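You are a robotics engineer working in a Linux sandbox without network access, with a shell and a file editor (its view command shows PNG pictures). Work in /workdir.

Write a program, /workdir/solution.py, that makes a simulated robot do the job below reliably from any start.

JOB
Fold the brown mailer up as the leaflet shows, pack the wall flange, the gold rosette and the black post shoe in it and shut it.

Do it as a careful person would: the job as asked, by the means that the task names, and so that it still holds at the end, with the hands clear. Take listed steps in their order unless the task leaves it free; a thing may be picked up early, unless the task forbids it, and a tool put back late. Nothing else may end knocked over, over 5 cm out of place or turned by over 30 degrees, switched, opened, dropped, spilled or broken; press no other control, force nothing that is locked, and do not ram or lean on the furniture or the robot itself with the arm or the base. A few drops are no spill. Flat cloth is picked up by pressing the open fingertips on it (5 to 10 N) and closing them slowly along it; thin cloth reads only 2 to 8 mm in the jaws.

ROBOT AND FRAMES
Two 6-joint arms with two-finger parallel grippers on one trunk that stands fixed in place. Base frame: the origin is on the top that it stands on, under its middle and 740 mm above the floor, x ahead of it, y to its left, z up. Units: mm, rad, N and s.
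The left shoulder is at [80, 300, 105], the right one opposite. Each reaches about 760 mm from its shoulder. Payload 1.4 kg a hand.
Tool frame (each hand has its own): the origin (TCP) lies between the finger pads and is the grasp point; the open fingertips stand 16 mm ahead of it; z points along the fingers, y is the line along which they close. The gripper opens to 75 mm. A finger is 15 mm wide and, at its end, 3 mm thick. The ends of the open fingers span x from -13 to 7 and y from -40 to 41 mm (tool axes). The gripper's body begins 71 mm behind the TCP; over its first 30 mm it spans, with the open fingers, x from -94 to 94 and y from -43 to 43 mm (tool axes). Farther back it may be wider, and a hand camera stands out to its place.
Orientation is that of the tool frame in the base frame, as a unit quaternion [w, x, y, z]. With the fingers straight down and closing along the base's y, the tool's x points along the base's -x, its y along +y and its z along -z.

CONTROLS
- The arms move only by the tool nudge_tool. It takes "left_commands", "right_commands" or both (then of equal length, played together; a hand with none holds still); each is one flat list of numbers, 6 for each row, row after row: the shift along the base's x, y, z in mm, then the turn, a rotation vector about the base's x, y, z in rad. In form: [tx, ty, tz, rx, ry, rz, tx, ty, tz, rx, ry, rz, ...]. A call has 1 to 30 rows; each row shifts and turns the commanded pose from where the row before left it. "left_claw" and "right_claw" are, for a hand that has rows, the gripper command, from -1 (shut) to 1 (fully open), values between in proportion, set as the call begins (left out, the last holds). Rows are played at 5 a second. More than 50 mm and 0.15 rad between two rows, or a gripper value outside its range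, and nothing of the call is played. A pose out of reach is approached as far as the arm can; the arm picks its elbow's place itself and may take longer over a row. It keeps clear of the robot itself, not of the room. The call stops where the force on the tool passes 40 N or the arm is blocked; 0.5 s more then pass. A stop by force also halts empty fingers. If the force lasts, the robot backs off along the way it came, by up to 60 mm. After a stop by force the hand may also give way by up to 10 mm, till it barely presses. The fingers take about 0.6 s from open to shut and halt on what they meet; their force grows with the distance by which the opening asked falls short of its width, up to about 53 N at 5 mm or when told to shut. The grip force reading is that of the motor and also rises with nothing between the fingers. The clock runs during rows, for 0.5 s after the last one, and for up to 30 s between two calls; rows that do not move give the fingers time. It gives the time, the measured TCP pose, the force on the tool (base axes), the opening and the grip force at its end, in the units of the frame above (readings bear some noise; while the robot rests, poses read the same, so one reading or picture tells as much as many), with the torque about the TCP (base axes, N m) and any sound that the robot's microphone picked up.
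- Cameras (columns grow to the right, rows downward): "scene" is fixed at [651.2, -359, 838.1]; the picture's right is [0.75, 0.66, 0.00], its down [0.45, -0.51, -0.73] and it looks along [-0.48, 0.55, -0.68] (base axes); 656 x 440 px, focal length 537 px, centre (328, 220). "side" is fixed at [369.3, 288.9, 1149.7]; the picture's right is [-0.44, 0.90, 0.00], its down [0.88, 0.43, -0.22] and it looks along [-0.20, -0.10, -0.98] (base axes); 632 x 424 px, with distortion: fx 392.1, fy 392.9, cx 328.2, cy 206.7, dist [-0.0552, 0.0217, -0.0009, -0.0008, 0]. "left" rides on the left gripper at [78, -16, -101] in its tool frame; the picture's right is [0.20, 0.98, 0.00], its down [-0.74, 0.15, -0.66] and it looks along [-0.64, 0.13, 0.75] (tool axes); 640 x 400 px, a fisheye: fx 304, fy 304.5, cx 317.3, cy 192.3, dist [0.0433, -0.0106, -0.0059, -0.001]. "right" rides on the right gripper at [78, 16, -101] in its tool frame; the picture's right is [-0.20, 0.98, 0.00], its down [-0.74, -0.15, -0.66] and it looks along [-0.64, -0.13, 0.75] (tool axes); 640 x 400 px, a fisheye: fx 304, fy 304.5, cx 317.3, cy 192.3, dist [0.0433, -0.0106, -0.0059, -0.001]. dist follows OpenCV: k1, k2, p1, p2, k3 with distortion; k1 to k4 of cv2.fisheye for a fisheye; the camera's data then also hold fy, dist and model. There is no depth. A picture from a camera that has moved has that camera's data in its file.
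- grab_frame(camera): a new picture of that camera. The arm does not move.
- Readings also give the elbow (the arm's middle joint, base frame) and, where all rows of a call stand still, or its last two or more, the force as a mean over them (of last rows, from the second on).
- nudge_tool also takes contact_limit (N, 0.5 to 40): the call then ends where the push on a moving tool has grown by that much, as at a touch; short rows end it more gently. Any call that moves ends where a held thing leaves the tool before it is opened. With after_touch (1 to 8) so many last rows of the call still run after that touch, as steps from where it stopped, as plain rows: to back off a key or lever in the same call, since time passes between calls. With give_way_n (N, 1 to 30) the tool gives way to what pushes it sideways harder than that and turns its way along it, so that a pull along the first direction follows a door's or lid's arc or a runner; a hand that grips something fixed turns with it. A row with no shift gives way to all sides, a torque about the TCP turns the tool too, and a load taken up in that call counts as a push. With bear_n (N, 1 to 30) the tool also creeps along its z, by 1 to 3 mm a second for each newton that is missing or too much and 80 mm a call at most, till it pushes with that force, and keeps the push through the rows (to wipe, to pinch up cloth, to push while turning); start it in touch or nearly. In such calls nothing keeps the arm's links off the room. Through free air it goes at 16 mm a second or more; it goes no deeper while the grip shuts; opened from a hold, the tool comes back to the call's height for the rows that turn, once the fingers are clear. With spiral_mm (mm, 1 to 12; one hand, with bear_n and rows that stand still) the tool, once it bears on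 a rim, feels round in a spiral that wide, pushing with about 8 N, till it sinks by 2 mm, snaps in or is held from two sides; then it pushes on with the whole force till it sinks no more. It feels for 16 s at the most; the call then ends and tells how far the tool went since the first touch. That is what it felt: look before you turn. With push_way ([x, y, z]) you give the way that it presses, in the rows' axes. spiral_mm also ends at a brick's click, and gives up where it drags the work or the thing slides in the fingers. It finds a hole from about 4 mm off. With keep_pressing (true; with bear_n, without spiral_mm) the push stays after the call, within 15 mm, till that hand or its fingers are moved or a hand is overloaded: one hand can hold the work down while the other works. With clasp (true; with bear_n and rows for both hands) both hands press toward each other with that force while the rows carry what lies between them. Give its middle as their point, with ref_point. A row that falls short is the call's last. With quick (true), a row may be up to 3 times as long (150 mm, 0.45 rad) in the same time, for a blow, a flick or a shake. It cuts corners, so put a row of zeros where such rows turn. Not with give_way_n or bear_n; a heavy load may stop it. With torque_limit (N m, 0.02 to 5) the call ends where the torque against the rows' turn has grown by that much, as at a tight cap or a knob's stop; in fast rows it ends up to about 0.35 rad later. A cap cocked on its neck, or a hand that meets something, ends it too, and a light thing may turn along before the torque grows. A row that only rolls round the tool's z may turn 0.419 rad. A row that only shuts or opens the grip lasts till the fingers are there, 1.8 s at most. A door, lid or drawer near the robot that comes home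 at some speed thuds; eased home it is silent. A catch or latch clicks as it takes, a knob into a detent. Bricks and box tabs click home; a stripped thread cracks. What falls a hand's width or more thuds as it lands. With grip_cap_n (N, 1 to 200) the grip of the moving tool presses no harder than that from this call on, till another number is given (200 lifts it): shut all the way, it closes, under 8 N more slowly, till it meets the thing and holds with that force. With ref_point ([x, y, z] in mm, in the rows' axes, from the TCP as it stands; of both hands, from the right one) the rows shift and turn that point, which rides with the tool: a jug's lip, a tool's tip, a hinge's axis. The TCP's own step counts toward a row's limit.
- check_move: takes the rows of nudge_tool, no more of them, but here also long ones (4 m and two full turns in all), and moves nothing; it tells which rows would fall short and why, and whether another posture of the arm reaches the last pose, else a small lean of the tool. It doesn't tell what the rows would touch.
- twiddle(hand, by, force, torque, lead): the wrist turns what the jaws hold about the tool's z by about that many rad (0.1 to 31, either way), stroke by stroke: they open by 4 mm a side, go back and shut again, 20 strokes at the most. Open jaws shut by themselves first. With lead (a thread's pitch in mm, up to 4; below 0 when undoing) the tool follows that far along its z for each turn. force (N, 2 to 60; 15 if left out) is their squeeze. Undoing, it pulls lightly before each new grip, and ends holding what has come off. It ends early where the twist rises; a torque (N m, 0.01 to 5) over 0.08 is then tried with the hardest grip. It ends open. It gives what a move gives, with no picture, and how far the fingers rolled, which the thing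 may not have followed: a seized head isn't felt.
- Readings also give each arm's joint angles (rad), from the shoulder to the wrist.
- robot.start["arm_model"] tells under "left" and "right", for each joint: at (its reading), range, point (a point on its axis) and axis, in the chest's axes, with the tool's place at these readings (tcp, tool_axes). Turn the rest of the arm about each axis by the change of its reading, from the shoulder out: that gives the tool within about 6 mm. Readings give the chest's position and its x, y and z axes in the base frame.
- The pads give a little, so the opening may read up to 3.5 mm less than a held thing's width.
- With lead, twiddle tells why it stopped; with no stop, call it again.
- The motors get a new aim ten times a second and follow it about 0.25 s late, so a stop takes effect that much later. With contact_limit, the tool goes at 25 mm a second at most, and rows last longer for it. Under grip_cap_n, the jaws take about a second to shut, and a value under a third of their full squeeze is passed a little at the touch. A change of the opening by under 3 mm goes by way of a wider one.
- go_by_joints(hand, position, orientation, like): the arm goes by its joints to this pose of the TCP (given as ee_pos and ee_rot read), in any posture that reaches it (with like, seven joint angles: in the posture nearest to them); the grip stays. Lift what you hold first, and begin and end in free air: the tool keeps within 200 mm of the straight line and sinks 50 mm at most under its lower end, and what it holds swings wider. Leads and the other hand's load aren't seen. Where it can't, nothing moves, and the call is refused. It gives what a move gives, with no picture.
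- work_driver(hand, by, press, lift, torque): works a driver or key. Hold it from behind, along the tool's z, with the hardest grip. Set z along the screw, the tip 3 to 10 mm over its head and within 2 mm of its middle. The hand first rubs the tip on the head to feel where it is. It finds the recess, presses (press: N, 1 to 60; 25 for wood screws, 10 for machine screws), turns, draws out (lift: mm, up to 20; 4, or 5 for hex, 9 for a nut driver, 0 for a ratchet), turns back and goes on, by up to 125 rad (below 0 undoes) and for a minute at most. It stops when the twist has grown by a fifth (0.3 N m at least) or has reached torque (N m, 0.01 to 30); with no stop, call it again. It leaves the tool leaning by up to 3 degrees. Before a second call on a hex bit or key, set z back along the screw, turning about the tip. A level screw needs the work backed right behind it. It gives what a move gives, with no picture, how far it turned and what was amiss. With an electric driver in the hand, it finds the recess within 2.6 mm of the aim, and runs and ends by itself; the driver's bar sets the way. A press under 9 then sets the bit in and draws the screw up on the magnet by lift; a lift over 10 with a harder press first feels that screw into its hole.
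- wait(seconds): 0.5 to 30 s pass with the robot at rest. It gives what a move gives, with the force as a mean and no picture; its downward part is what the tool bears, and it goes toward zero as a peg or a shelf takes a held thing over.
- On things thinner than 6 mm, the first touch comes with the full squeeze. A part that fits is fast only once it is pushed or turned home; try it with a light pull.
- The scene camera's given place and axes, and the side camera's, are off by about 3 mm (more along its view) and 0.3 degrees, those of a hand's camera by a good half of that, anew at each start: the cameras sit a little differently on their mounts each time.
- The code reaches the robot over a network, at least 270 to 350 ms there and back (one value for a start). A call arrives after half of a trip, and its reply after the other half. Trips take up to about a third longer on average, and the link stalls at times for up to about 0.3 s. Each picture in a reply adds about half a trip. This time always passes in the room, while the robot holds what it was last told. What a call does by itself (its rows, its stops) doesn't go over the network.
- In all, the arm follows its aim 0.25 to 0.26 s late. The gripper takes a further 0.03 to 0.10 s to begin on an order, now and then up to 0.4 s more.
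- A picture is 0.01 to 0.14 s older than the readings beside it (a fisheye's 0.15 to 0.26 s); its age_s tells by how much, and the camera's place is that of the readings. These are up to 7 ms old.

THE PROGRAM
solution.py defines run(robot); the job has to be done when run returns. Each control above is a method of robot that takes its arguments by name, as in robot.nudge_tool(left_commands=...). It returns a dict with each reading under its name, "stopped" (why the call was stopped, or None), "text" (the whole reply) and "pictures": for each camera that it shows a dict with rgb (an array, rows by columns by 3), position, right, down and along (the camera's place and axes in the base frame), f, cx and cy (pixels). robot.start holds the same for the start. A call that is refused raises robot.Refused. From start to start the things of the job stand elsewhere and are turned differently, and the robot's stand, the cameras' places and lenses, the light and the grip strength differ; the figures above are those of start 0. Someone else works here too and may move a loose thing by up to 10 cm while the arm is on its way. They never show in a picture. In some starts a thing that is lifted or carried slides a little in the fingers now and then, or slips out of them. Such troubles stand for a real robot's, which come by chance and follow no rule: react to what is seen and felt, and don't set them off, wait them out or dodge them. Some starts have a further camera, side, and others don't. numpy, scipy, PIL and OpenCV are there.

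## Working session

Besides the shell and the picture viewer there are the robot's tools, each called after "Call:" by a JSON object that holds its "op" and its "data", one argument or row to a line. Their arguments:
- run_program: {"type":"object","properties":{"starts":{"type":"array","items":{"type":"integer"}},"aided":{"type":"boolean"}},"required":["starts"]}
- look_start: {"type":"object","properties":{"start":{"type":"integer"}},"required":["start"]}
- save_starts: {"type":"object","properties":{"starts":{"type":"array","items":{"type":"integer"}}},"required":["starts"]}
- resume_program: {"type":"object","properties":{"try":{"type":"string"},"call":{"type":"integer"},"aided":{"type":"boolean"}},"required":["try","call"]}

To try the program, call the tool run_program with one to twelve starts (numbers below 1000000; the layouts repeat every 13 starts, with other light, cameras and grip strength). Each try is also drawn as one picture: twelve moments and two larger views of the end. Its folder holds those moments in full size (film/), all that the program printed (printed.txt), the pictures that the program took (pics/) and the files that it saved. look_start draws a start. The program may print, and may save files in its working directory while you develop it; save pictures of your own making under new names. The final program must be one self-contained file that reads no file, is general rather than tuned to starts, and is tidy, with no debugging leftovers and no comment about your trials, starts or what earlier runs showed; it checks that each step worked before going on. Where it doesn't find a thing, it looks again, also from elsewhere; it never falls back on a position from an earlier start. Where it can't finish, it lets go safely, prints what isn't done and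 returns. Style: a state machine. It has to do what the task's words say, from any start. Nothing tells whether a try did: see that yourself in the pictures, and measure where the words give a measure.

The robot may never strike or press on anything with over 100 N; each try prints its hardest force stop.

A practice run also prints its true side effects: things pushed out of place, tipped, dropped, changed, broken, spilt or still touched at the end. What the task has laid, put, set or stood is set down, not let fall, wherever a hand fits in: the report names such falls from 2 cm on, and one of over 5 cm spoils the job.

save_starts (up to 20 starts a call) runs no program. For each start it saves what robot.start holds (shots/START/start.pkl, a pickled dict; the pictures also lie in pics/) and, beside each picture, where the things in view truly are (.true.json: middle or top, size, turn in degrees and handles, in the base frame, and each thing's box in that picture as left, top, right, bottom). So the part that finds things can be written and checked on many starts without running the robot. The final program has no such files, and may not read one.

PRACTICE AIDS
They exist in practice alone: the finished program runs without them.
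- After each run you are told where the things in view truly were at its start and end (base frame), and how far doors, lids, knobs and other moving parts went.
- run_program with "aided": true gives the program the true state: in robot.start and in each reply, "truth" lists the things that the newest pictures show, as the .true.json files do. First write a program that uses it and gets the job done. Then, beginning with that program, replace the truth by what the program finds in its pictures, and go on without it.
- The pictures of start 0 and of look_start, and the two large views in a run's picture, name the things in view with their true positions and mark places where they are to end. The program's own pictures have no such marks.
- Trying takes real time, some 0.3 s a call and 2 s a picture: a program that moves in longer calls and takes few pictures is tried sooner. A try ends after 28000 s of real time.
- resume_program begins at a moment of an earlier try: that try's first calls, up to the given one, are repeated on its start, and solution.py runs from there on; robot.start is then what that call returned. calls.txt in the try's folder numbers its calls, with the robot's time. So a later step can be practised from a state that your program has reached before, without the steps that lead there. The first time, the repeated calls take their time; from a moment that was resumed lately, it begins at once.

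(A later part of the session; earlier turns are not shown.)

```bash
cd /workdir; sed -n 1,340p src/m6_ops.py
```

```text
# ------------------------------------------------------------------------------- folding steps

LID_STATION = (130, 0, -90)         # where the back wall is best raised
MAIN_STATION = (225, 0, -90)        # and where both hands reach all of the mailer
UPRIGHT = 93.0      # where a long wall stops, with its ears on the base
FLAP_LENGTH = {"front": 70.5, "back ear": 52.0, "front ear": 52.0, "inner": 69.0}
FLAP_SPOTS = {"front": (-78, -45, 45, 78), "back ear": (0,), "inner": (0,)}     # along the hinge


def backed(pose, distance):
    """The hand drawn back along its fingers."""
    return pose @ shift((0, 0, -distance))


def raised(pose, height):
    return shift(height * EZ) @ pose


def flap_angle(angles, name):
    """The slope of a flap that lies on the table; an inner wall hangs on three creases."""
    if kind(name) == "inner":
        return sum(angles[part, name[1]] for part in ("outer", "top", "inner"))
    return angles[name]


def approach(job, way, opening):
    """Take the hand to where a stroke begins and look at the mailer once more from there."""
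    job.busy[way.hand] = way
    job.body.travel(way.hand, job.world.pose @ way.poses[0], opening)
    job.confirm(way.hand)
    poses = job.world.pose @ way.poses
    if not job.body.can_reach(way.hand, [Push(pose, -press * EZ) for pose, press in zip(poses, way.how.get("press", [0] * 30))]):
        raise Setback("the stroke is out of reach")
    return poses


def prise_step(world, name):
    """One fingertip presses on the crease, the other nips the flap's edge, and the hand rolls over."""
    panel, span = PANELS[name], FLAP_LENGTH[kind(name)] * cos(flap_angle(world.angles, name))
    opening = min(75.0, span + 10)
    inset = max(opening - span - 5, 1)
    ways = []
    for hand, spot, side, tilt, roll in itertools.product(HANDS, FLAP_SPOTS[kind(name)], (1, -1), (0, 15, 30), (46, 40, 34)):
        pivot = panel.hinge + spot * panel.axis - inset * panel.out + CARD / 2 * EZ
        level = hand_at(pivot + opening / 2 * panel.out, EZ, side * panel.axis, tilt)
        keys = [(raised(level, 45), opening, world.angles)]
        keys += [(turn(panel.axis, a, pivot) @ level, opening, world.having({name: world.angles[name] + a})) for a in (0, roll)]
        ways.append(stroke(hand, keys, (name, panel.parent, "base"), (46 - roll) / 2 + tilt / 8, press=(0, 25, 25),
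                           name=name, level=level, pivot=pivot, opening=opening, span=span, roll=roll))
    return Step(f"prise up the {kind(name)}", prise, [ways], [world.having({name: a}) for a in (20, 50)],
                -12 * (flap_angle(world.angles, name) > 12))


def prise(job, way):
    name, level, pivot, opening, span = (way.how[key] for key in ("name", "level", "pivot", "opening", "span"))
    approach(job, way, opening)
    body, arm, box, panel, hand = job.body, job.body.arms[way.hand], job.world.pose, PANELS[name], way.hand
    inward = -np.sign(level[:3, 1] @ panel.out)
    force = -25 * EZ - 2 * box[:3, :3] @ panel.out
    down = turn(panel.axis, -2.2, pivot) @ level
    down = raised(down, body.touch_down(hand, box @ down))
    body.move(hand, Push(box @ down, force, 0.45 * inward * opening * EY), step=12)
    down = shift((span / 2 - 2 - (down[:3, 3] - panel.hinge) @ panel.out) * panel.out) @ down
    body.move(hand, *[Push(box @ down, force, 0.45 * inward * span * EY)] * 4, opening=span - 4, grip_cap_n=25)
    body.grip({hand: 0}, 16)
    if arm.opening < span - 12:
        body.move(hand, box @ down, box @ raised(down, 30), opening=opening)
        raise Setback("the fingertip missed the flap's edge")
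    pivot = down[:3, 3] - span / 2 * panel.out
    rolled = [box @ turn(panel.axis, a, pivot) @ down for a in np.linspace(6, way.how["roll"] + 2, 8)]
    body.play({hand: [body.aim_for(hand, Push(pose, share * force, inward * span / 2 * EY))
                      for pose, share in zip(rolled, np.linspace(1, 0.55, 8))]})
    body.wait(4)
    body.move(hand, *[Push(rolled[-1], -12 * EZ, inward * span / 2 * EY)] * 2, rolled[-1], opening=span + 10, grip_cap_n=60)
    body.move(hand, backed(rolled[-1], 15), raised(backed(rolled[-1], 30), 25))
    job.world.angles[name] = set_after(job.world.angles[name] + way.how["roll"])


def hold_on(name, point, heading, side):
    """The hand on the flat blank with a point of a panel between its pads and its wrist off along heading."""
    panel = PANELS[name]
    up = cos(heading) * panel.out + sin(heading) * panel.axis
    return hand_at(panel.hinge + point[0] * panel.out + point[1] * panel.axis, up, side * np.cross(up, EZ))


def clasping(hand, name, hold, states, opening=24.0, approach=45.0, touched=(), penalty=0.0, **how):
    """A stroke in which the hand takes a panel between its pads and leads it through these hinge angles."""
    poses = [unfold(angles)[name] @ hold for angles in states]
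    keys = [(backed(poses[0], approach), opening, states[0]), (poses[0], opening, states[0])]
    keys += [(pose, 3.0, angles) for pose, angles in zip(poses[1:], states[1:])]
    return stroke(hand, keys, (name, *touched), penalty, name=name, hold=hold, opening=opening, approach=approach, **how)


def flap_holds(name, overlap):
    """Ways to hold a flap that stands up from the table, with how far the hand is tilted."""
    depth = FLAP_LENGTH[kind(name)] - overlap
    return [(hold_on(name, (depth, spot), 0, side) @ turn(EY, -tilt), tilt)
            for spot in FLAP_SPOTS[kind(name)] for side in (1, -1) for tilt in (0, 15, 30)]


def crease_step(world, name, rest):
    """Take a raised flap between the pads and bend it so far that it springs back to rest, or part of that way."""
    panel, length, slope = PANELS[name], FLAP_LENGTH[kind(name)], world.angles[name]
    ways = []
    for (askew, penalty), part in itertools.product(((0, 0), (14, 0), (26, 0), (36, 3), (45, 10)), (False, True)):
        first, last = slope + askew, 108 if part else held_for(rest)
        overlap = min(26, (length * sin(slope) - 6) / sin(first))
        if not 42 < first < 100 or overlap < 8 or (part and slope > 52):
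            continue
        opening = overlap * np.tan(np.radians(askew)) + 19
        edge = [length * (cos(a) * panel.out + sin(a) * EZ) for a in (slope, first)]
        inward = cos(first) * EZ - sin(first) * panel.out
        offset = shift(edge[0] - edge[1] + (opening / 2 - 9) * inward)
        states = [world.having({name: a}) for a in (first, (first + last) / 2, last)]
        for hand, (hold, tilt) in itertools.product(HANDS, flap_holds(name, overlap)):
            poses = [unfold(angles)[name] @ hold for angles in states]
            keys = [(backed(offset @ poses[0], 40), opening, world.angles), (offset @ poses[0], opening, world.angles)]
            keys += [(pose, CARD, angles) for pose, angles in zip(poses, states)]
            ways.append(stroke(hand, keys, (name,), penalty + 7 * part + tilt / 8, name=name, hold=hold,
                               opening=opening, first=first, last=last))
    return Step(f"fold the {kind(name)}", crease, [ways], [world.having({name: a}) for a in (slope, 60, 100, 140)], 2)


def crease(job, way):
    body, world, hand = job.body, job.world, way.hand
    name, hold, last = way.how["name"], way.how["hold"], way.how["last"]
    astride, goal = approach(job, way, way.how["opening"])[1:3]
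    body.move(hand, astride, step=20)
    body.grip({hand: 0}, 15)
    body.move(hand, *blend(astride, goal, 4), opening=0, grip_cap_n=60)
    check_pads(job, hand, CARD)
    world.angles[name] = way.how["first"]
    lead(job, hand, name, hold, {name: last}, press=8 if name == "front" else 3.5)
    body.wait(5)
    lead(job, hand, name, hold, {name: set_after(last)})
    let_go(job, hand)


def pinch(job, hand, thickness, force=60):
    """Close the pads, lightly at first."""
    job.body.grip({hand: 0}, 15)
    job.body.squeeze(hand, force)
    check_pads(job, hand, thickness)


def check_pads(job, hand, thickness):
    if abs(job.body.arms[hand].opening + 0.7 - thickness) > 1.0 + thickness / 6:
        let_go(job, hand, 25 + thickness)
        raise Setback("the card is not between the pads")


def lead(job, hand, name, hold, goal, press=0.0, **options):
    """Lead the held panel to other hinge angles."""
    world = job.world
    steps = int(max(abs(goal[k] - world.angles[k]) for k in goal) // 8) + 1
    states = [world.having({k: world.angles[k] + (a - world.angles[k]) * (i + 1) / steps for k, a in goal.items()})
              for i in range(steps)]
    job.body.move(hand, *[Push(world.pose @ unfold(a)[name] @ hold, -press * EZ) for a in states], **options)
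    world.angles.update(goal)


def let_go(job, hand, opening=26.0, distance=45.0):
    body = job.body
    body.grip({hand: opening})
    pose = body.arms[hand].pose
    body.move(hand, backed(pose, distance / 2), backed(pose, distance))


# ------------------------------------------------------------------------ holding and sliding

def is_locked(angles, s):
    return angles["outer", s] > 80 and angles["top", s] + angles["inner", s] > 170


def wall_holds(world, s, **how):
    """Ways to take a finished side wall, three layers thick, from above."""
    ways = []
    for hand, y, camera, tilt in itertools.product(HANDS, (-15, 10), (-EY, EY), (0, 20, 35, 50)):
        pose = hand_at(vec(s * 95, y, 44), EZ, camera, tilt * -camera[1])
        keys = [(backed(pose, 45), 36, world.angles), (pose, 36, world.angles)]
        touched = [(part, s) for part in ("outer", "top", "inner", "front ear", "back ear")]
        ways.append(stroke(hand, keys, touched, tilt / 20, opening=36.0, thickness=10.0, **how))
    return ways


def sliding_holds(world):
    """Ways to take hold of something that stands up from the mailer, to slide it by.

    A flap is held a little farther folded than it stands, since any bending back takes set out of its crease."""
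    angles, ways = world.angles, []
    for s in (1, -1):
        if is_locked(angles, s):
            ways += wall_holds(world, s)
    if ways:
        return ways
    for name in ["front"] + [("back ear", s) for s in (1, -1) if angles["back"] < 8]:
        if 55 < angles[name] < 105:
            ways += [clasping(hand, name, hold, [world.having({name: angles[name] + 4})], penalty=tilt / 8, thickness=CARD)
                     for hand in HANDS for hold, tilt in flap_holds(name, 26)]
    return ways


def take_hold(job, way):
    """Close the pads on an upright wall; returns the hand's pose in the mailer's axes."""
    body, world, hand = job.body, job.world, way.hand
    hold = approach(job, way, way.how["opening"])[-1]
    body.move(hand, hold, step=20)
    pinch(job, hand, way.how["thickness"], 40)
    pose = body.arms[hand].pose
    world.place[:2] += ((pose - hold)[:3, 3] @ hold[:3, 1]) * hold[:2, 1]
    return way.poses[-1]


def slide(job, way, path):
    """Slide the mailer through the places of a path."""
    job.body.park(OTHER[way.hand])
    hold = take_hold(job, way)
    path = path.copy()
    path[:, 2] = np.unwrap(path[:, 2], period=360)
    path[1:-1] = (path[:-2] + 2 * path[1:-1] + path[2:]) / 4
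    job.body.move(way.hand, *[Push(on_table(place) @ hold, -0.5 * EZ) for place in path[1:]], step=18)
    job.world.place = (path[-1] + (0, 0, wrap(path[-1, 2]) - path[-1, 2]))
    let_go(job, way.hand, way.how["opening"])


def pressing_ways(world, s):
    """Ways to pin the blank to the table with the open fingertips, on the flap of one side."""
    spots = [(("outer", s), 140)] + [(("inner", s), x) for x in (185, 215)]
    ways = []
    for hand, (name, x), heading, tilt in itertools.product(HANDS, spots, range(0, 360, 45), (0, 25)):
        if unfold(world.angles)[name][2, 2] > cos(4):
            pose = hand_at(vec(s * x, 0, CARD), EZ, vec(cos(heading), sin(heading), 0), tilt)
            keys = [(raised(pose, 60), 50, world.angles), (pose, 50, world.angles)]
            ways.append(stroke(hand, keys, [(part, s) for part in ("outer", "top", "inner")], tilt / 8, press=(0, 18)))
    return ways


def press_down(job, way):
    pose = approach(job, way, 50)[1]
    job.body.move(way.hand, Push(raised(pose, job.body.touch_down(way.hand, pose)), -18 * EZ), step=15)


def lift_off(job, way):
    pose = job.body.arms[way.hand].pose
    job.body.move(way.hand, pose, raised(pose, 15), raised(pose, 60), step=20)


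# --------------------------------------------------------------------------- ears and back wall

def front_ear_step(world, s, rest):
    """Take a front ear from above and swing it in, all the way or, where the wrist runs out, part of it."""
    name, ways = ("front ear", s), []
    first = world.angles[name]
    for hand, side, tilt, last in itertools.product(HANDS, (1, -1), (0, 8, 15, 30), (80, 100, held_for(rest))):
        part = last < 120
        if not (part and first > 25):
            hold = hold_on(name, (34, s * 10), s * (90 - tilt), side)
            states = [world.having({name: a}) for a in np.linspace(first, last, 5)]
            ways.append(clasping(hand, name, hold, states, penalty=5 * part + 2 * (last < 90), last=last, thickness=CARD))
    sweep = [world.having({name: a}) for a in (first, 45, 90)]
    return Step("fold in a front ear", fold_front_ear, [ways, pressing_ways(world, -s)], sweep, 2 * (first > 25))


def clasp(job, way):
    """Close the pads on a panel as it stands; returns the hold in the panel's axes."""
    job.body.move(way.hand, approach(job, way, way.how["opening"])[1], step=20)
    pinch(job, way.hand, CARD)
    return way.how["hold"]


def fold_front_ear(job, way, holder):
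    name, last = way.how["name"], way.how["last"]
    press_down(job, holder)
    hold = clasp(job, way)
    lead(job, way.hand, name, hold, {name: last})
    job.body.wait(5)
    lead(job, way.hand, name, hold, {name: set_after(last)})
    let_go(job, way.hand)
    lift_off(job, holder)


def back_wall_ways(world, sides, swings, spots, press):
    """Take a folded back ear from above. The hand swings the wall up by it until it leans clear of the lid;
    from there, pressing the ear down levers the wall upright while the ear turns between the pads.

    A spot on the ear is given by how far it is out from the wall and up from the wall's crease."""
    ways, first = [], world.angles["back"]
    for hand, s, side, lean, swing, (out, up) in itertools.product(HANDS, sides, (1, -1), (38, 44, 52), swings, spots):
        name, middle = ("back ear", s), min(first + swing, UPRIGHT)

        def key(back, leaning):
            angles = world.having({name: 90, "back": back})
            return unfold(angles)[name] @ backed(hold_on(name, (out, s * (29.5 - up)), s * (leaning - back), side), -10), CARD, angles

        keys = [key(back, lean - middle + back) for back in np.linspace(first, middle, 3)]
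        keys += [key(back, lean) for back in np.linspace(middle, UPRIGHT, 3)[1:]]
        keys[:1] = [(backed(keys[0][0], away), 24, keys[0][2]) for away in (50, 0)]
        if out * sin(middle) - up * cos(middle) > 13:
            ways.append(stroke(hand, keys, (name,), (UPRIGHT - middle) / 10, press=[0, 0, 8, 8, press, press], name=name,
                               hold=inverse(unfold(keys[-1][2])[name]) @ keys[-1][0], opening=24.0, lean=lean, swing=swing, up=up))
    return ways


def back_wall_step(world):
    sweep = [world.having({"back": a}) for a in (8, 30, 92)]
    return Step("raise the back wall", raise_back_wall, [back_wall_ways(world, (1, -1), (50, 60, 70), ((42, 24), (41, 35), (38, 46)), 14)], sweep)


def swing_back_wall(job, way):
    body, hand = job.body, way.hand
    clasp(job, way)
    poses = job.world.pose @ way.poses
    legs = [[Push(pose, -press * EZ) for pose in blend(a, b, 3)] for a, b, press in zip(poses[1:], poses[2:], way.how["press"][2:])]
    body.move(hand, *legs[0], *legs[1])
    body.grip({hand: 0}, 16)
    body.move(hand, *legs[2], *legs[3], legs[3][-1], step=15)
    job.world.angles.update({way.how["name"]: 90, "back": UPRIGHT})


def raise_back_wall(job, way):
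    """The mailer would tip over backwards if the wall were left much lower than this leaves it."""
    swing_back_wall(job, way)
    job.body.wait(7)
    job.body.squeeze(way.hand)
    lead(job, way.hand, way.how["name"], way.how["hold"], {"back": 47}, press=2)
    let_go(job, way.hand)


# ---------------------------------------------------------------------------------- side walls

def side_hand(s, x, z, lean, tilt, opening):
    """The hand across a side wall with its inner fingertip at x, z; it leans out and tilts to the front."""
    up, across = vec(s * sin(lean), 0, cos(lean)), vec(s * cos(lean), 0, -sin(lean))
    return hand_at(vec(s * x, np.interp(x, (160, 220), (16, 38)), z) + opening / 2 * across, up, -EY, tilt)


def roll_in_step(world, s):
    """Scoop the flap up with shut fingers, open them across it and fold the inner wall down between them;
```

```bash
cd /workdir; sed -n 340,660p src/m6_ops.py
```

```text
    """Scoop the flap up with shut fingers, open them across it and fold the inner wall down between them;
    then squeeze its tabs over the base and press them into their slots with the palm."""
    upright, tilt = world.having({"back": 87}), 40
    scoop = world.angles["outer", s] < 25
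    ways = []
    for hand, low, high, early in itertools.product(HANDS, (45, 30), (45, 35, 25), (0, 15, 30) if scoop else (0,)):
        # (x, z, lean, tilt, opening) of the hand; (outer wall, inner wall's slope) that go with it
        course = [((268, 50, low, early, 0), (0, 20)), ((252, 6, low, early, 0), (0, 20)),
                  ((233, 7, low, early, 0), (0, 20)), ((222, 42, low, early, 0), (4, 42)),
                  ((199, 78, (low + high) / 2, (early + tilt) / 2, 0), (17, 62)), ((162, 99, high, tilt, 0), (40, 86)),
                  ((118, 108, high, tilt, 68), (66, 108))]
        if not scoop:
            course = [((x, z, high, tilt, 75), (55, 160)) for x, z in ((140, 135), (118, 100))]
        course += [((82, 98, high, tilt, 68), (89, 128)), ((52, 72, 26, tilt, 62), (89, 185)),
                   ((58, 40, 17, tilt, 50), (89, 222)), ((73, 28, 8, tilt, 30), (89, 245)), ((90, 27, 0, tilt, 9), (90, 270))]
        keys = [(side_hand(s, *at), at[4], {**upright, ("outer", s): outer, ("top", s): (slope - outer) / 2, ("inner", s): (slope - outer) / 2})
                for at, (outer, slope) in course]
        keys.append((backed(keys[-1][0], 70), 30, keys[-1][2]))
        touched = [(part, s) for part in ("outer", "top", "inner", "front ear", "back ear")]
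        ways.append(stroke(hand, keys, touched, (90 - low - high) / 6, s=s, openings=[key[1] for key in keys]))
    holds = wall_holds(world, -s) if is_locked(world.angles, -s) else back_wall_ways(world, (-s,), (90,), ((36, 50), (33, 55)), 8)
    return Step("roll in a side wall", roll_in, [ways, holds], [{**upright, ("outer", s): a} for a in (15, 45)])


def roll_in(job, way, holder):
    """The long walls must stand within a few degrees of upright: else their ears hold the wall's top up."""
    body, world, hand, s, openings = job.body, job.world, way.hand, way.how["s"], way.how["openings"]
    if "name" in holder.how:
        lead(job, holder.hand, holder.how["name"], clasp(job, holder), {"back": 88.5}, press=6)
    else:
        hold_down(job, holder)
    poses = approach(job, way, openings[0])
    legs = zip(openings[1:], [blend(a, b, 4) for a, b in zip(poses, poses[1:-1])])
    for opening, alike in itertools.groupby(legs, key=lambda leg: leg[0]):
        body.move(hand, *[pose for _, leg in alike for pose in leg], opening=opening * (opening > 10), step=20, grip_cap_n=60)
    astride, clicks = poses[-2], body.clicks
    for _ in range(4):
        if body.arms[hand].opening > 10.5:
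            body.grip({hand: body.arms[hand].opening + 4})
            body.grip({hand: 0})
    pressing = body.aim_for(hand, Push(raised(astride, -9), -27 * EZ, (13, 0, -87)))
    for _ in range(4):
        if body.clicks < clicks + 2:
            body.move(hand, *[raised(astride, -2)] * 3, opening=15)
            body.grip({hand: 0}, 12)
            body.play({hand: [pressing] * 5}, step=10)
            body.grip({hand: 14})
    body.move(hand, raised(astride, -9), astride, poses[-1], opening=30)
    if body.clicks == clicks and "name" in holder.how:
        lead(job, holder.hand, holder.how["name"], holder.how["hold"], {"back": 47}, press=2)
    release(job, holder)
    if body.clicks == clicks:
        world.angles.update({("outer", s): 52.0, ("top", s): 40.0, ("inner", s): 70.0})
        raise Setback("the tabs did not click home")
    world.angles.update({(part, s): 90.0 for part in ("outer", "top", "inner")}, back=86.0)


def hold_down(job, holder):
    job.body.move(holder.hand, Push(job.world.pose @ take_hold(job, holder), -10 * EZ))


def release(job, holder):
    """Take the load off a holding hand before it lets go."""
    job.body.move(holder.hand, job.body.arms[holder.hand].pose)
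    let_go(job, holder.hand, holder.how["opening"])


def folding_steps(world):
    """The steps that may come next in making the tray."""
    angles, steps = world.angles, []
    flaps = [name for name in ("front", ("back ear", 1), ("back ear", -1)) if angles[name] < 85 and angles["back"] < 20]
    for name in flaps:
        onward = dict(outcome=world.having({name: 88.0}), station=LID_STATION)
        if angles[name] < 42:
            steps.append(replace(prise_step(world, name), **onward))
        if angles[name] > 12:
            steps.append(replace(crease_step(world, name, 93 if name == "front" else 91), **onward))
    if "front" in flaps and sliding_holds(world):
        steps = [step for step in steps if step.outcome["front"] > 80]
    if not steps and angles["back"] < 30:
        steps.append(back_wall_step(world))
    steps = steps or ([front_ear_step(world, s, 90) for s in (1, -1) if angles["front ear", s] < 80]
                      + [prise_step(world, ("inner", s)) for s in (1, -1) if flap_angle(angles, ("inner", s)) < 12
                         and angles["front ear", -s] >= 80])
    return steps or [roll_in_step(world, s) for s in (1, -1) if not is_locked(angles, s)]


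# ------------------------------------------------------------------------------------- packing

@dataclass
class Part:
    width: float
    height: float
    berth: tuple        # where it goes in the mailer, if it is not there yet


PARTS = {"wall flange": Part(54, 17, (43, 21)), "gold rosette": Part(50, 17, (-44, 22)), "black post shoe": Part(48, 16, (0, -15))}


def round_part(heading, tilt):
    """The hand round a part that stands on the origin."""
    return hand_at(vec(0, 0, 2.5 + 7.5 * sin(abs(tilt))), EZ, vec(cos(heading), sin(heading), 0), tilt)


def pick_ways(world, name, tilt):
    """Ways to take a part from where it lies; their poses are given in the base frame."""
    ways = []
    for hand, heading in itertools.product(HANDS, range(0, 360, 15)):
        pose = shift(world.parts[name]) @ round_part(heading, tilt)
        centres, radii = hand_spheres(hand, 75)
        centres = carry(pose, centres)
        gaps = [cylinder_gap(centres, at, PARTS[other].width / 2, at[2] + PARTS[other].height) - radii
                for other, at in world.parts.items() if other != name]
        gap = min(np.min(gaps, initial=AMPLE), card_gap(world.angles, carry(inverse(world.pose), centres), radii))
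        ways.append(Stroke(hand, np.array([raised(pose, 55), pose]), min(AMPLE, 8 + gap), dict(part=name)))
    return ways


def pack_step(planner, name):
    """Beside a side wall the hand leans inwards to fit, and the part comes down on its inner edge first."""
    world, part, ways = planner.world, PARTS[name], []
    x, y = part.berth
    leaning = shift((x, y, CARD)) @ turn(EY, -15 * np.sign(x), (-np.sign(x) * part.width / 2, 0, 0))
    for tilt in 29 + 0.62 * y + np.arange(-9, 4, 3):
        picks = pick_ways(world, name, tilt)
        hands = [hand for hand in HANDS if planner.rate([[pick for pick in picks if pick.hand == hand]], np.zeros((1, 3)))[0][0] > 5]
        for hand, skew in itertools.product(hands, (-8, 0, 8)):
            pose = leaning @ round_part(skew - 90, tilt)
            keys = [(raised(pose, height), part.width + 6, world.angles) for height in (85, 40, 0)]
            ways.append(stroke(hand, keys, ("base",), part=name, tilt=tilt))
    return Step(f"pack the {name}", pack, [ways], [world.angles])


def pack(job, way):
    body, world, hand, name = job.body, job.world, way.hand, way.how["part"]
    arm, width = body.arms[hand], PARTS[name].width
    picks = [pick for pick in pick_ways(world, name, way.how["tilt"]) if pick.hand == hand]
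    over, around = body.planner.rate([picks], np.zeros((1, 3)))[1][0][0].poses
    job.busy[hand] = way
    body.travel(hand, over, 75)
    job.confirm(hand)
    body.move(hand, raised(around, 20), around, around, step=20)
    body.grip({hand: 0}, 30)
    if abs(arm.opening + 1 - width) > 5:
        body.move(hand, around, around, over, opening=75)
        raise Setback(f"the {name} is not between the pads")
    arm.loaded = True
    body.move(hand, raised(around, 10), over, step=20)
    body.wait(1)
    poses = approach(job, way, None)
    body.move(hand, poses[1], raised(poses[2], 8), step=25)
    body.move(hand, poses[2], raised(poses[2], -3), step=6)
    arm.loaded = False
    body.grip({hand: width + 6})
    job.peek(hand)
    body.move(hand, raised(poses[2], 10), poses[1], poses[0], step=25)


# ------------------------------------------------------------------------------------ shutting

def lid_slope(angles):
    return 180 - angles["back"] - angles["lid"]


def sloping(angles, slope):
    return {**angles, "lid": 180 - angles["back"] - slope}


def lid_flap_step(world, name, last):
    """Take the tuck flap or a wing of the upright lid by its edge and break its crease."""
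    if name == "tuck":
        holds = [((32, s * 56), s * heading) for s in (1, -1) for heading in (70, 80, 90)]
    else:
        holds = [((38, name[1] * 3), -name[1] * heading) for heading in (25, 40, 55)]
    ways = []
    states = [world.having({name: a}) for a in np.linspace(world.angles[name], last, 5)]
    for hand, (spot, heading), side, lid in itertools.product(HANDS, holds, (1, -1), (0, -8)):
        course = states[:1] + [{**angles, "lid": angles["lid"] + lid} for angles in states[1:]]
        ways.append(clasping(hand, name, hold_on(name, spot, heading, side), course, penalty=-lid / 2,
                             last=last, heading=heading, lid=course[-1]["lid"]))
    return Step(f"fold the {kind(name)}", fold_lid_flap, [ways], states)


def fold_lid_flap(job, way):
    name, last, lid = way.how["name"], way.how["last"], job.world.angles["lid"]
    hold = clasp(job, way)
    lead(job, way.hand, name, hold, {name: last, "lid": way.how["lid"]}, press=7)
    job.peek(way.hand)
    job.body.wait(4)
    lead(job, way.hand, name, hold, {name: set_after(last), "lid": lid}, press=3)
    let_go(job, way.hand)


def cupping(angles, name, spot, reach, opening, side, tilt, skew=0.0, gap=0.0):
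    """The open hand round the outside of a crease: one fingertip on the flap, reach from the crease and at spot
    along it, the other a gap away from the flap's parent, skew farther along."""
    panel, poses, angle = PANELS[name], unfold(angles), angles[name]
    behind = np.sqrt((opening - 2) ** 2 - skew ** 2 - (reach * sin(angle) + gap) ** 2) - reach * cos(angle)
    root = panel.hinge + spot * panel.axis - CARD / 2 * EZ
    flap = carry(poses[name], np.array([root + reach * panel.out]))[0]
    parent = carry(poses[panel.parent], np.array([root + skew * panel.axis - behind * panel.out - gap * EZ]))[0]
    up = np.cross(flap - parent, poses[name][:3, :3] @ panel.axis)
    camera = np.cross(up, flap - parent)
    return hand_at((flap + parent) / 2, up / norm(up), side * camera / norm(camera), tilt) @ shift((-7.5 * np.sign(tilt), 0, 0))


def wings_step(world):
    """Each hand holds a wing in with one fingertip and brings the lid down with the other. Once the wings are
    between the walls, the hands roll up and take the lid so low that it cannot spring back far enough to free them."""
    roles, first = [], lid_slope(world.angles)
    # the lid's slope, and where the front fingertip is: as on a wing at this angle, this far out and along
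    course = [(slope, 96, 41, depth) for slope, depth in zip(np.linspace(first, 42, 4), np.linspace(12, 6, 4))]
    course += [(32, 72, 32, 6), (20, 58, 28, 6), (36, 58, 28, 6), (54, 58, 28, 6)]
    states = [sloping(world.having({("wing", s): 90 for s in (1, -1)}), slope) for slope, *_ in course]
    for hand, s in ((RIGHT, 1), (LEFT, -1)):
        name, ways = ("wing", s), []
        for tilt, (skew, opening) in itertools.product((30, 40, 50, 60), ((0, 49), (15, 52), (25, 55))):
            poses = [cupping({**angles, name: wing}, name, -s * depth, reach, opening, -s, tilt, -s * skew)
                     for angles, (_, wing, reach, depth) in zip(states, course)]
            first, last = (unfold(angles)["lid"][:3, :3] for angles in (states[0], states[-1]))
            keys = [(shift(first @ vec(s * out, 0, -back)) @ poses[0], opening, world.angles) for out, back in ((70, 12), (35, 10))]
            keys += [(shift(first @ vec(0, 0, -3)) @ poses[0], opening, states[0])]
            keys += [(pose, opening, angles) for pose, angles in zip(poses[1:], states[1:])]
            keys += [(shift(last @ vec(s * out, 0, -15)) @ poses[-1], opening, states[-1]) for out in (10, 70)]
            ways.append(stroke(hand, keys, (name, "lid"), name=name, tilt=tilt, skew=skew, opening=opening))
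        roles.append(ways)
    return Step("bring the wings in", bring_wings_in, roles, states)


def bring_wings_in(job, *ways):
    body = job.body
    for way in ways:
        approach(job, way, way.how["opening"])
    poses = {way.hand: job.world.pose @ way.poses for way in ways}
    body.move_both({hand: path[1:2] for hand, path in poses.items()})
    body.move_both({hand: [path[2]] * 4 + list(path[3:8]) for hand, path in poses.items()}, step=8)
    body.wait(5)
    job.peek(LEFT)
    body.move_both({hand: path[8:] for hand, path in poses.items()}, step=15)
    job.world.angles.update(sloping(job.world.angles, 52))


def pinning_ways(world):
    """Ways to pin the mailer to the table with the shut fingertips on a side wall's top."""
    ways = []
    for (hand, s), lean, tilt in itertools.product(((RIGHT, 1), (LEFT, -1)), (30, 40), (0, 15)):
        pose = shift((0, -36, 0)) @ side_hand(s, 94, 75.5 + 7.5 * sin(tilt), lean, tilt, 0)
        keys = [(shift((s * out, 0, up)) @ pose, 0, world.angles) for out, up in ((35, 45), (0, 0))]
        ways.append(stroke(hand, keys, [(part, s) for part in ("outer", "top", "inner", "wing", "front ear")],
                           tilt / 5 + lean / 10, press=(0, 16), s=s, lean=lean, tilt=tilt))
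    return ways


def tuck_step(world):
    """The open hand cups the lid's front edge, folds the flap under and lowers its tip behind the front wall.
    Then the hand moves forward, and its rear finger presses the lid home."""
    first, tuck = lid_slope(world.angles), world.angles["tuck"]
    # the lid's slope, the flap's angle, the front fingertip's reach and the rear one's gap
    course = [(first, tuck, 49, 8), (min(first, 58), 80, 49, 10), (min(first, 56), 108, 49, 9), (41, 107, 48, 2),
              (32, 105, 45, 0), (25, 102, 38, 0)]
    states = [{**sloping(world.angles, slope), "tuck": angle} for slope, angle, *_ in course]
    ways = []
    for (hand, s), spot, lean in itertools.product(((RIGHT, 1), (LEFT, -1)), (0, 15, 30), (35, 42, 50)):
        poses = [cupping(angles, "tuck", s * spot, reach, 74, s, lean, gap=gap) for angles, (*_, reach, gap) in zip(states, course)]
        keys = [(raised(poses[0], height), 74, states[0]) for height in (45, 12)] + list(zip(poses[1:], [74] * 5, states[1:]))
        for slope, y in ((22, 192), (10, 205), (0, 205)):
            angles = {**sloping(world.angles, slope), "tuck": 85}
            rear = carry(unfold(angles)["lid"], vec(s * spot, y, 0)[None])[0]
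            keys.append((hand_at(rear - 37 * EY, EZ, s * EX, lean) @ shift((-7.5, 0, 0)), 74, angles))
        ways.append(stroke(hand, keys, ("tuck", "lid"), spot / 10, spot=spot, lean=lean))
    return Step("tuck the flap in", tuck_in, [ways, pinning_ways(world)], states)


def tuck_in(job, way, holder):
    body, hand = job.body, way.hand
    beside, wall = approach(job, holder, 0)
    wall = raised(wall, body.touch_down(holder.hand, wall))
    body.move(holder.hand, Push(wall, -16 * EZ - 2 * holder.how["s"] * job.world.pose[:3, 0]), step=15)
    poses = approach(job, way, 74)
    body.move(hand, poses[1])
    body.insist({hand: poses[2:7]})
    entered = (poses[6] - body.arms[hand].pose)[:3, 3] @ job.world.pose[:3, 1] < 6
    if entered:
        body.move(hand, *[Push(pose, -force * EZ, (7.5, 37 * SIGN[hand], 0)) for pose, force in zip(poses[7:], (5, 5, 9))], step=8)
        body.wait(8)
        job.peek(hand)
    last = poses[-1] if entered else poses[6]
    body.move(hand, raised(last, 15), raised(last, 70), step=15)
    body.move(holder.hand, wall, raised(wall, 8), beside, step=20)
    if not entered:
        raise Setback("the flap did not get behind the front wall")
    job.world.angles.update(sloping(job.world.angles, 0), tuck=83.0)


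def shut_step(world):
    """Press the lid down with the shut fingertips."""
    states = [sloping(world.angles, slope) for slope in (lid_slope(world.angles), 0)]
    ways = []
    for (hand, s), heading, tilt in itertools.product(((RIGHT, 1), (LEFT, -1)), range(0, 360, 45), (0, 15, 30)):
        poses = [hand_at(carry(unfold(angles)["lid"], vec(0, 215, 0)[None])[0] + 7.5 * sin(tilt) * EZ, EZ,
                         vec(cos(heading), sin(heading), 0), tilt) for angles in states]
        keys = [(backed(poses[0], 35), 0, states[0])] + list(zip(poses, (0, 0), states))
        ways.append(stroke(hand, keys, ("tuck", "lid"), tilt / 10, press=(0, 5, 12), heading=heading, tilt=tilt))
    return Step("press the lid shut", shut, [ways], states)


def shut(job, way):
    body, hand = job.body, way.hand
    poses = approach(job, way, 0)
    body.move(hand, poses[1], Push(poses[2], -12 * EZ), step=10)
    job.peek(hand)
    body.wait(6)
    body.move(hand, poses[2], poses[1], poses[0], step=15)
    job.world.angles.update(sloping(job.world.angles, 0))
```

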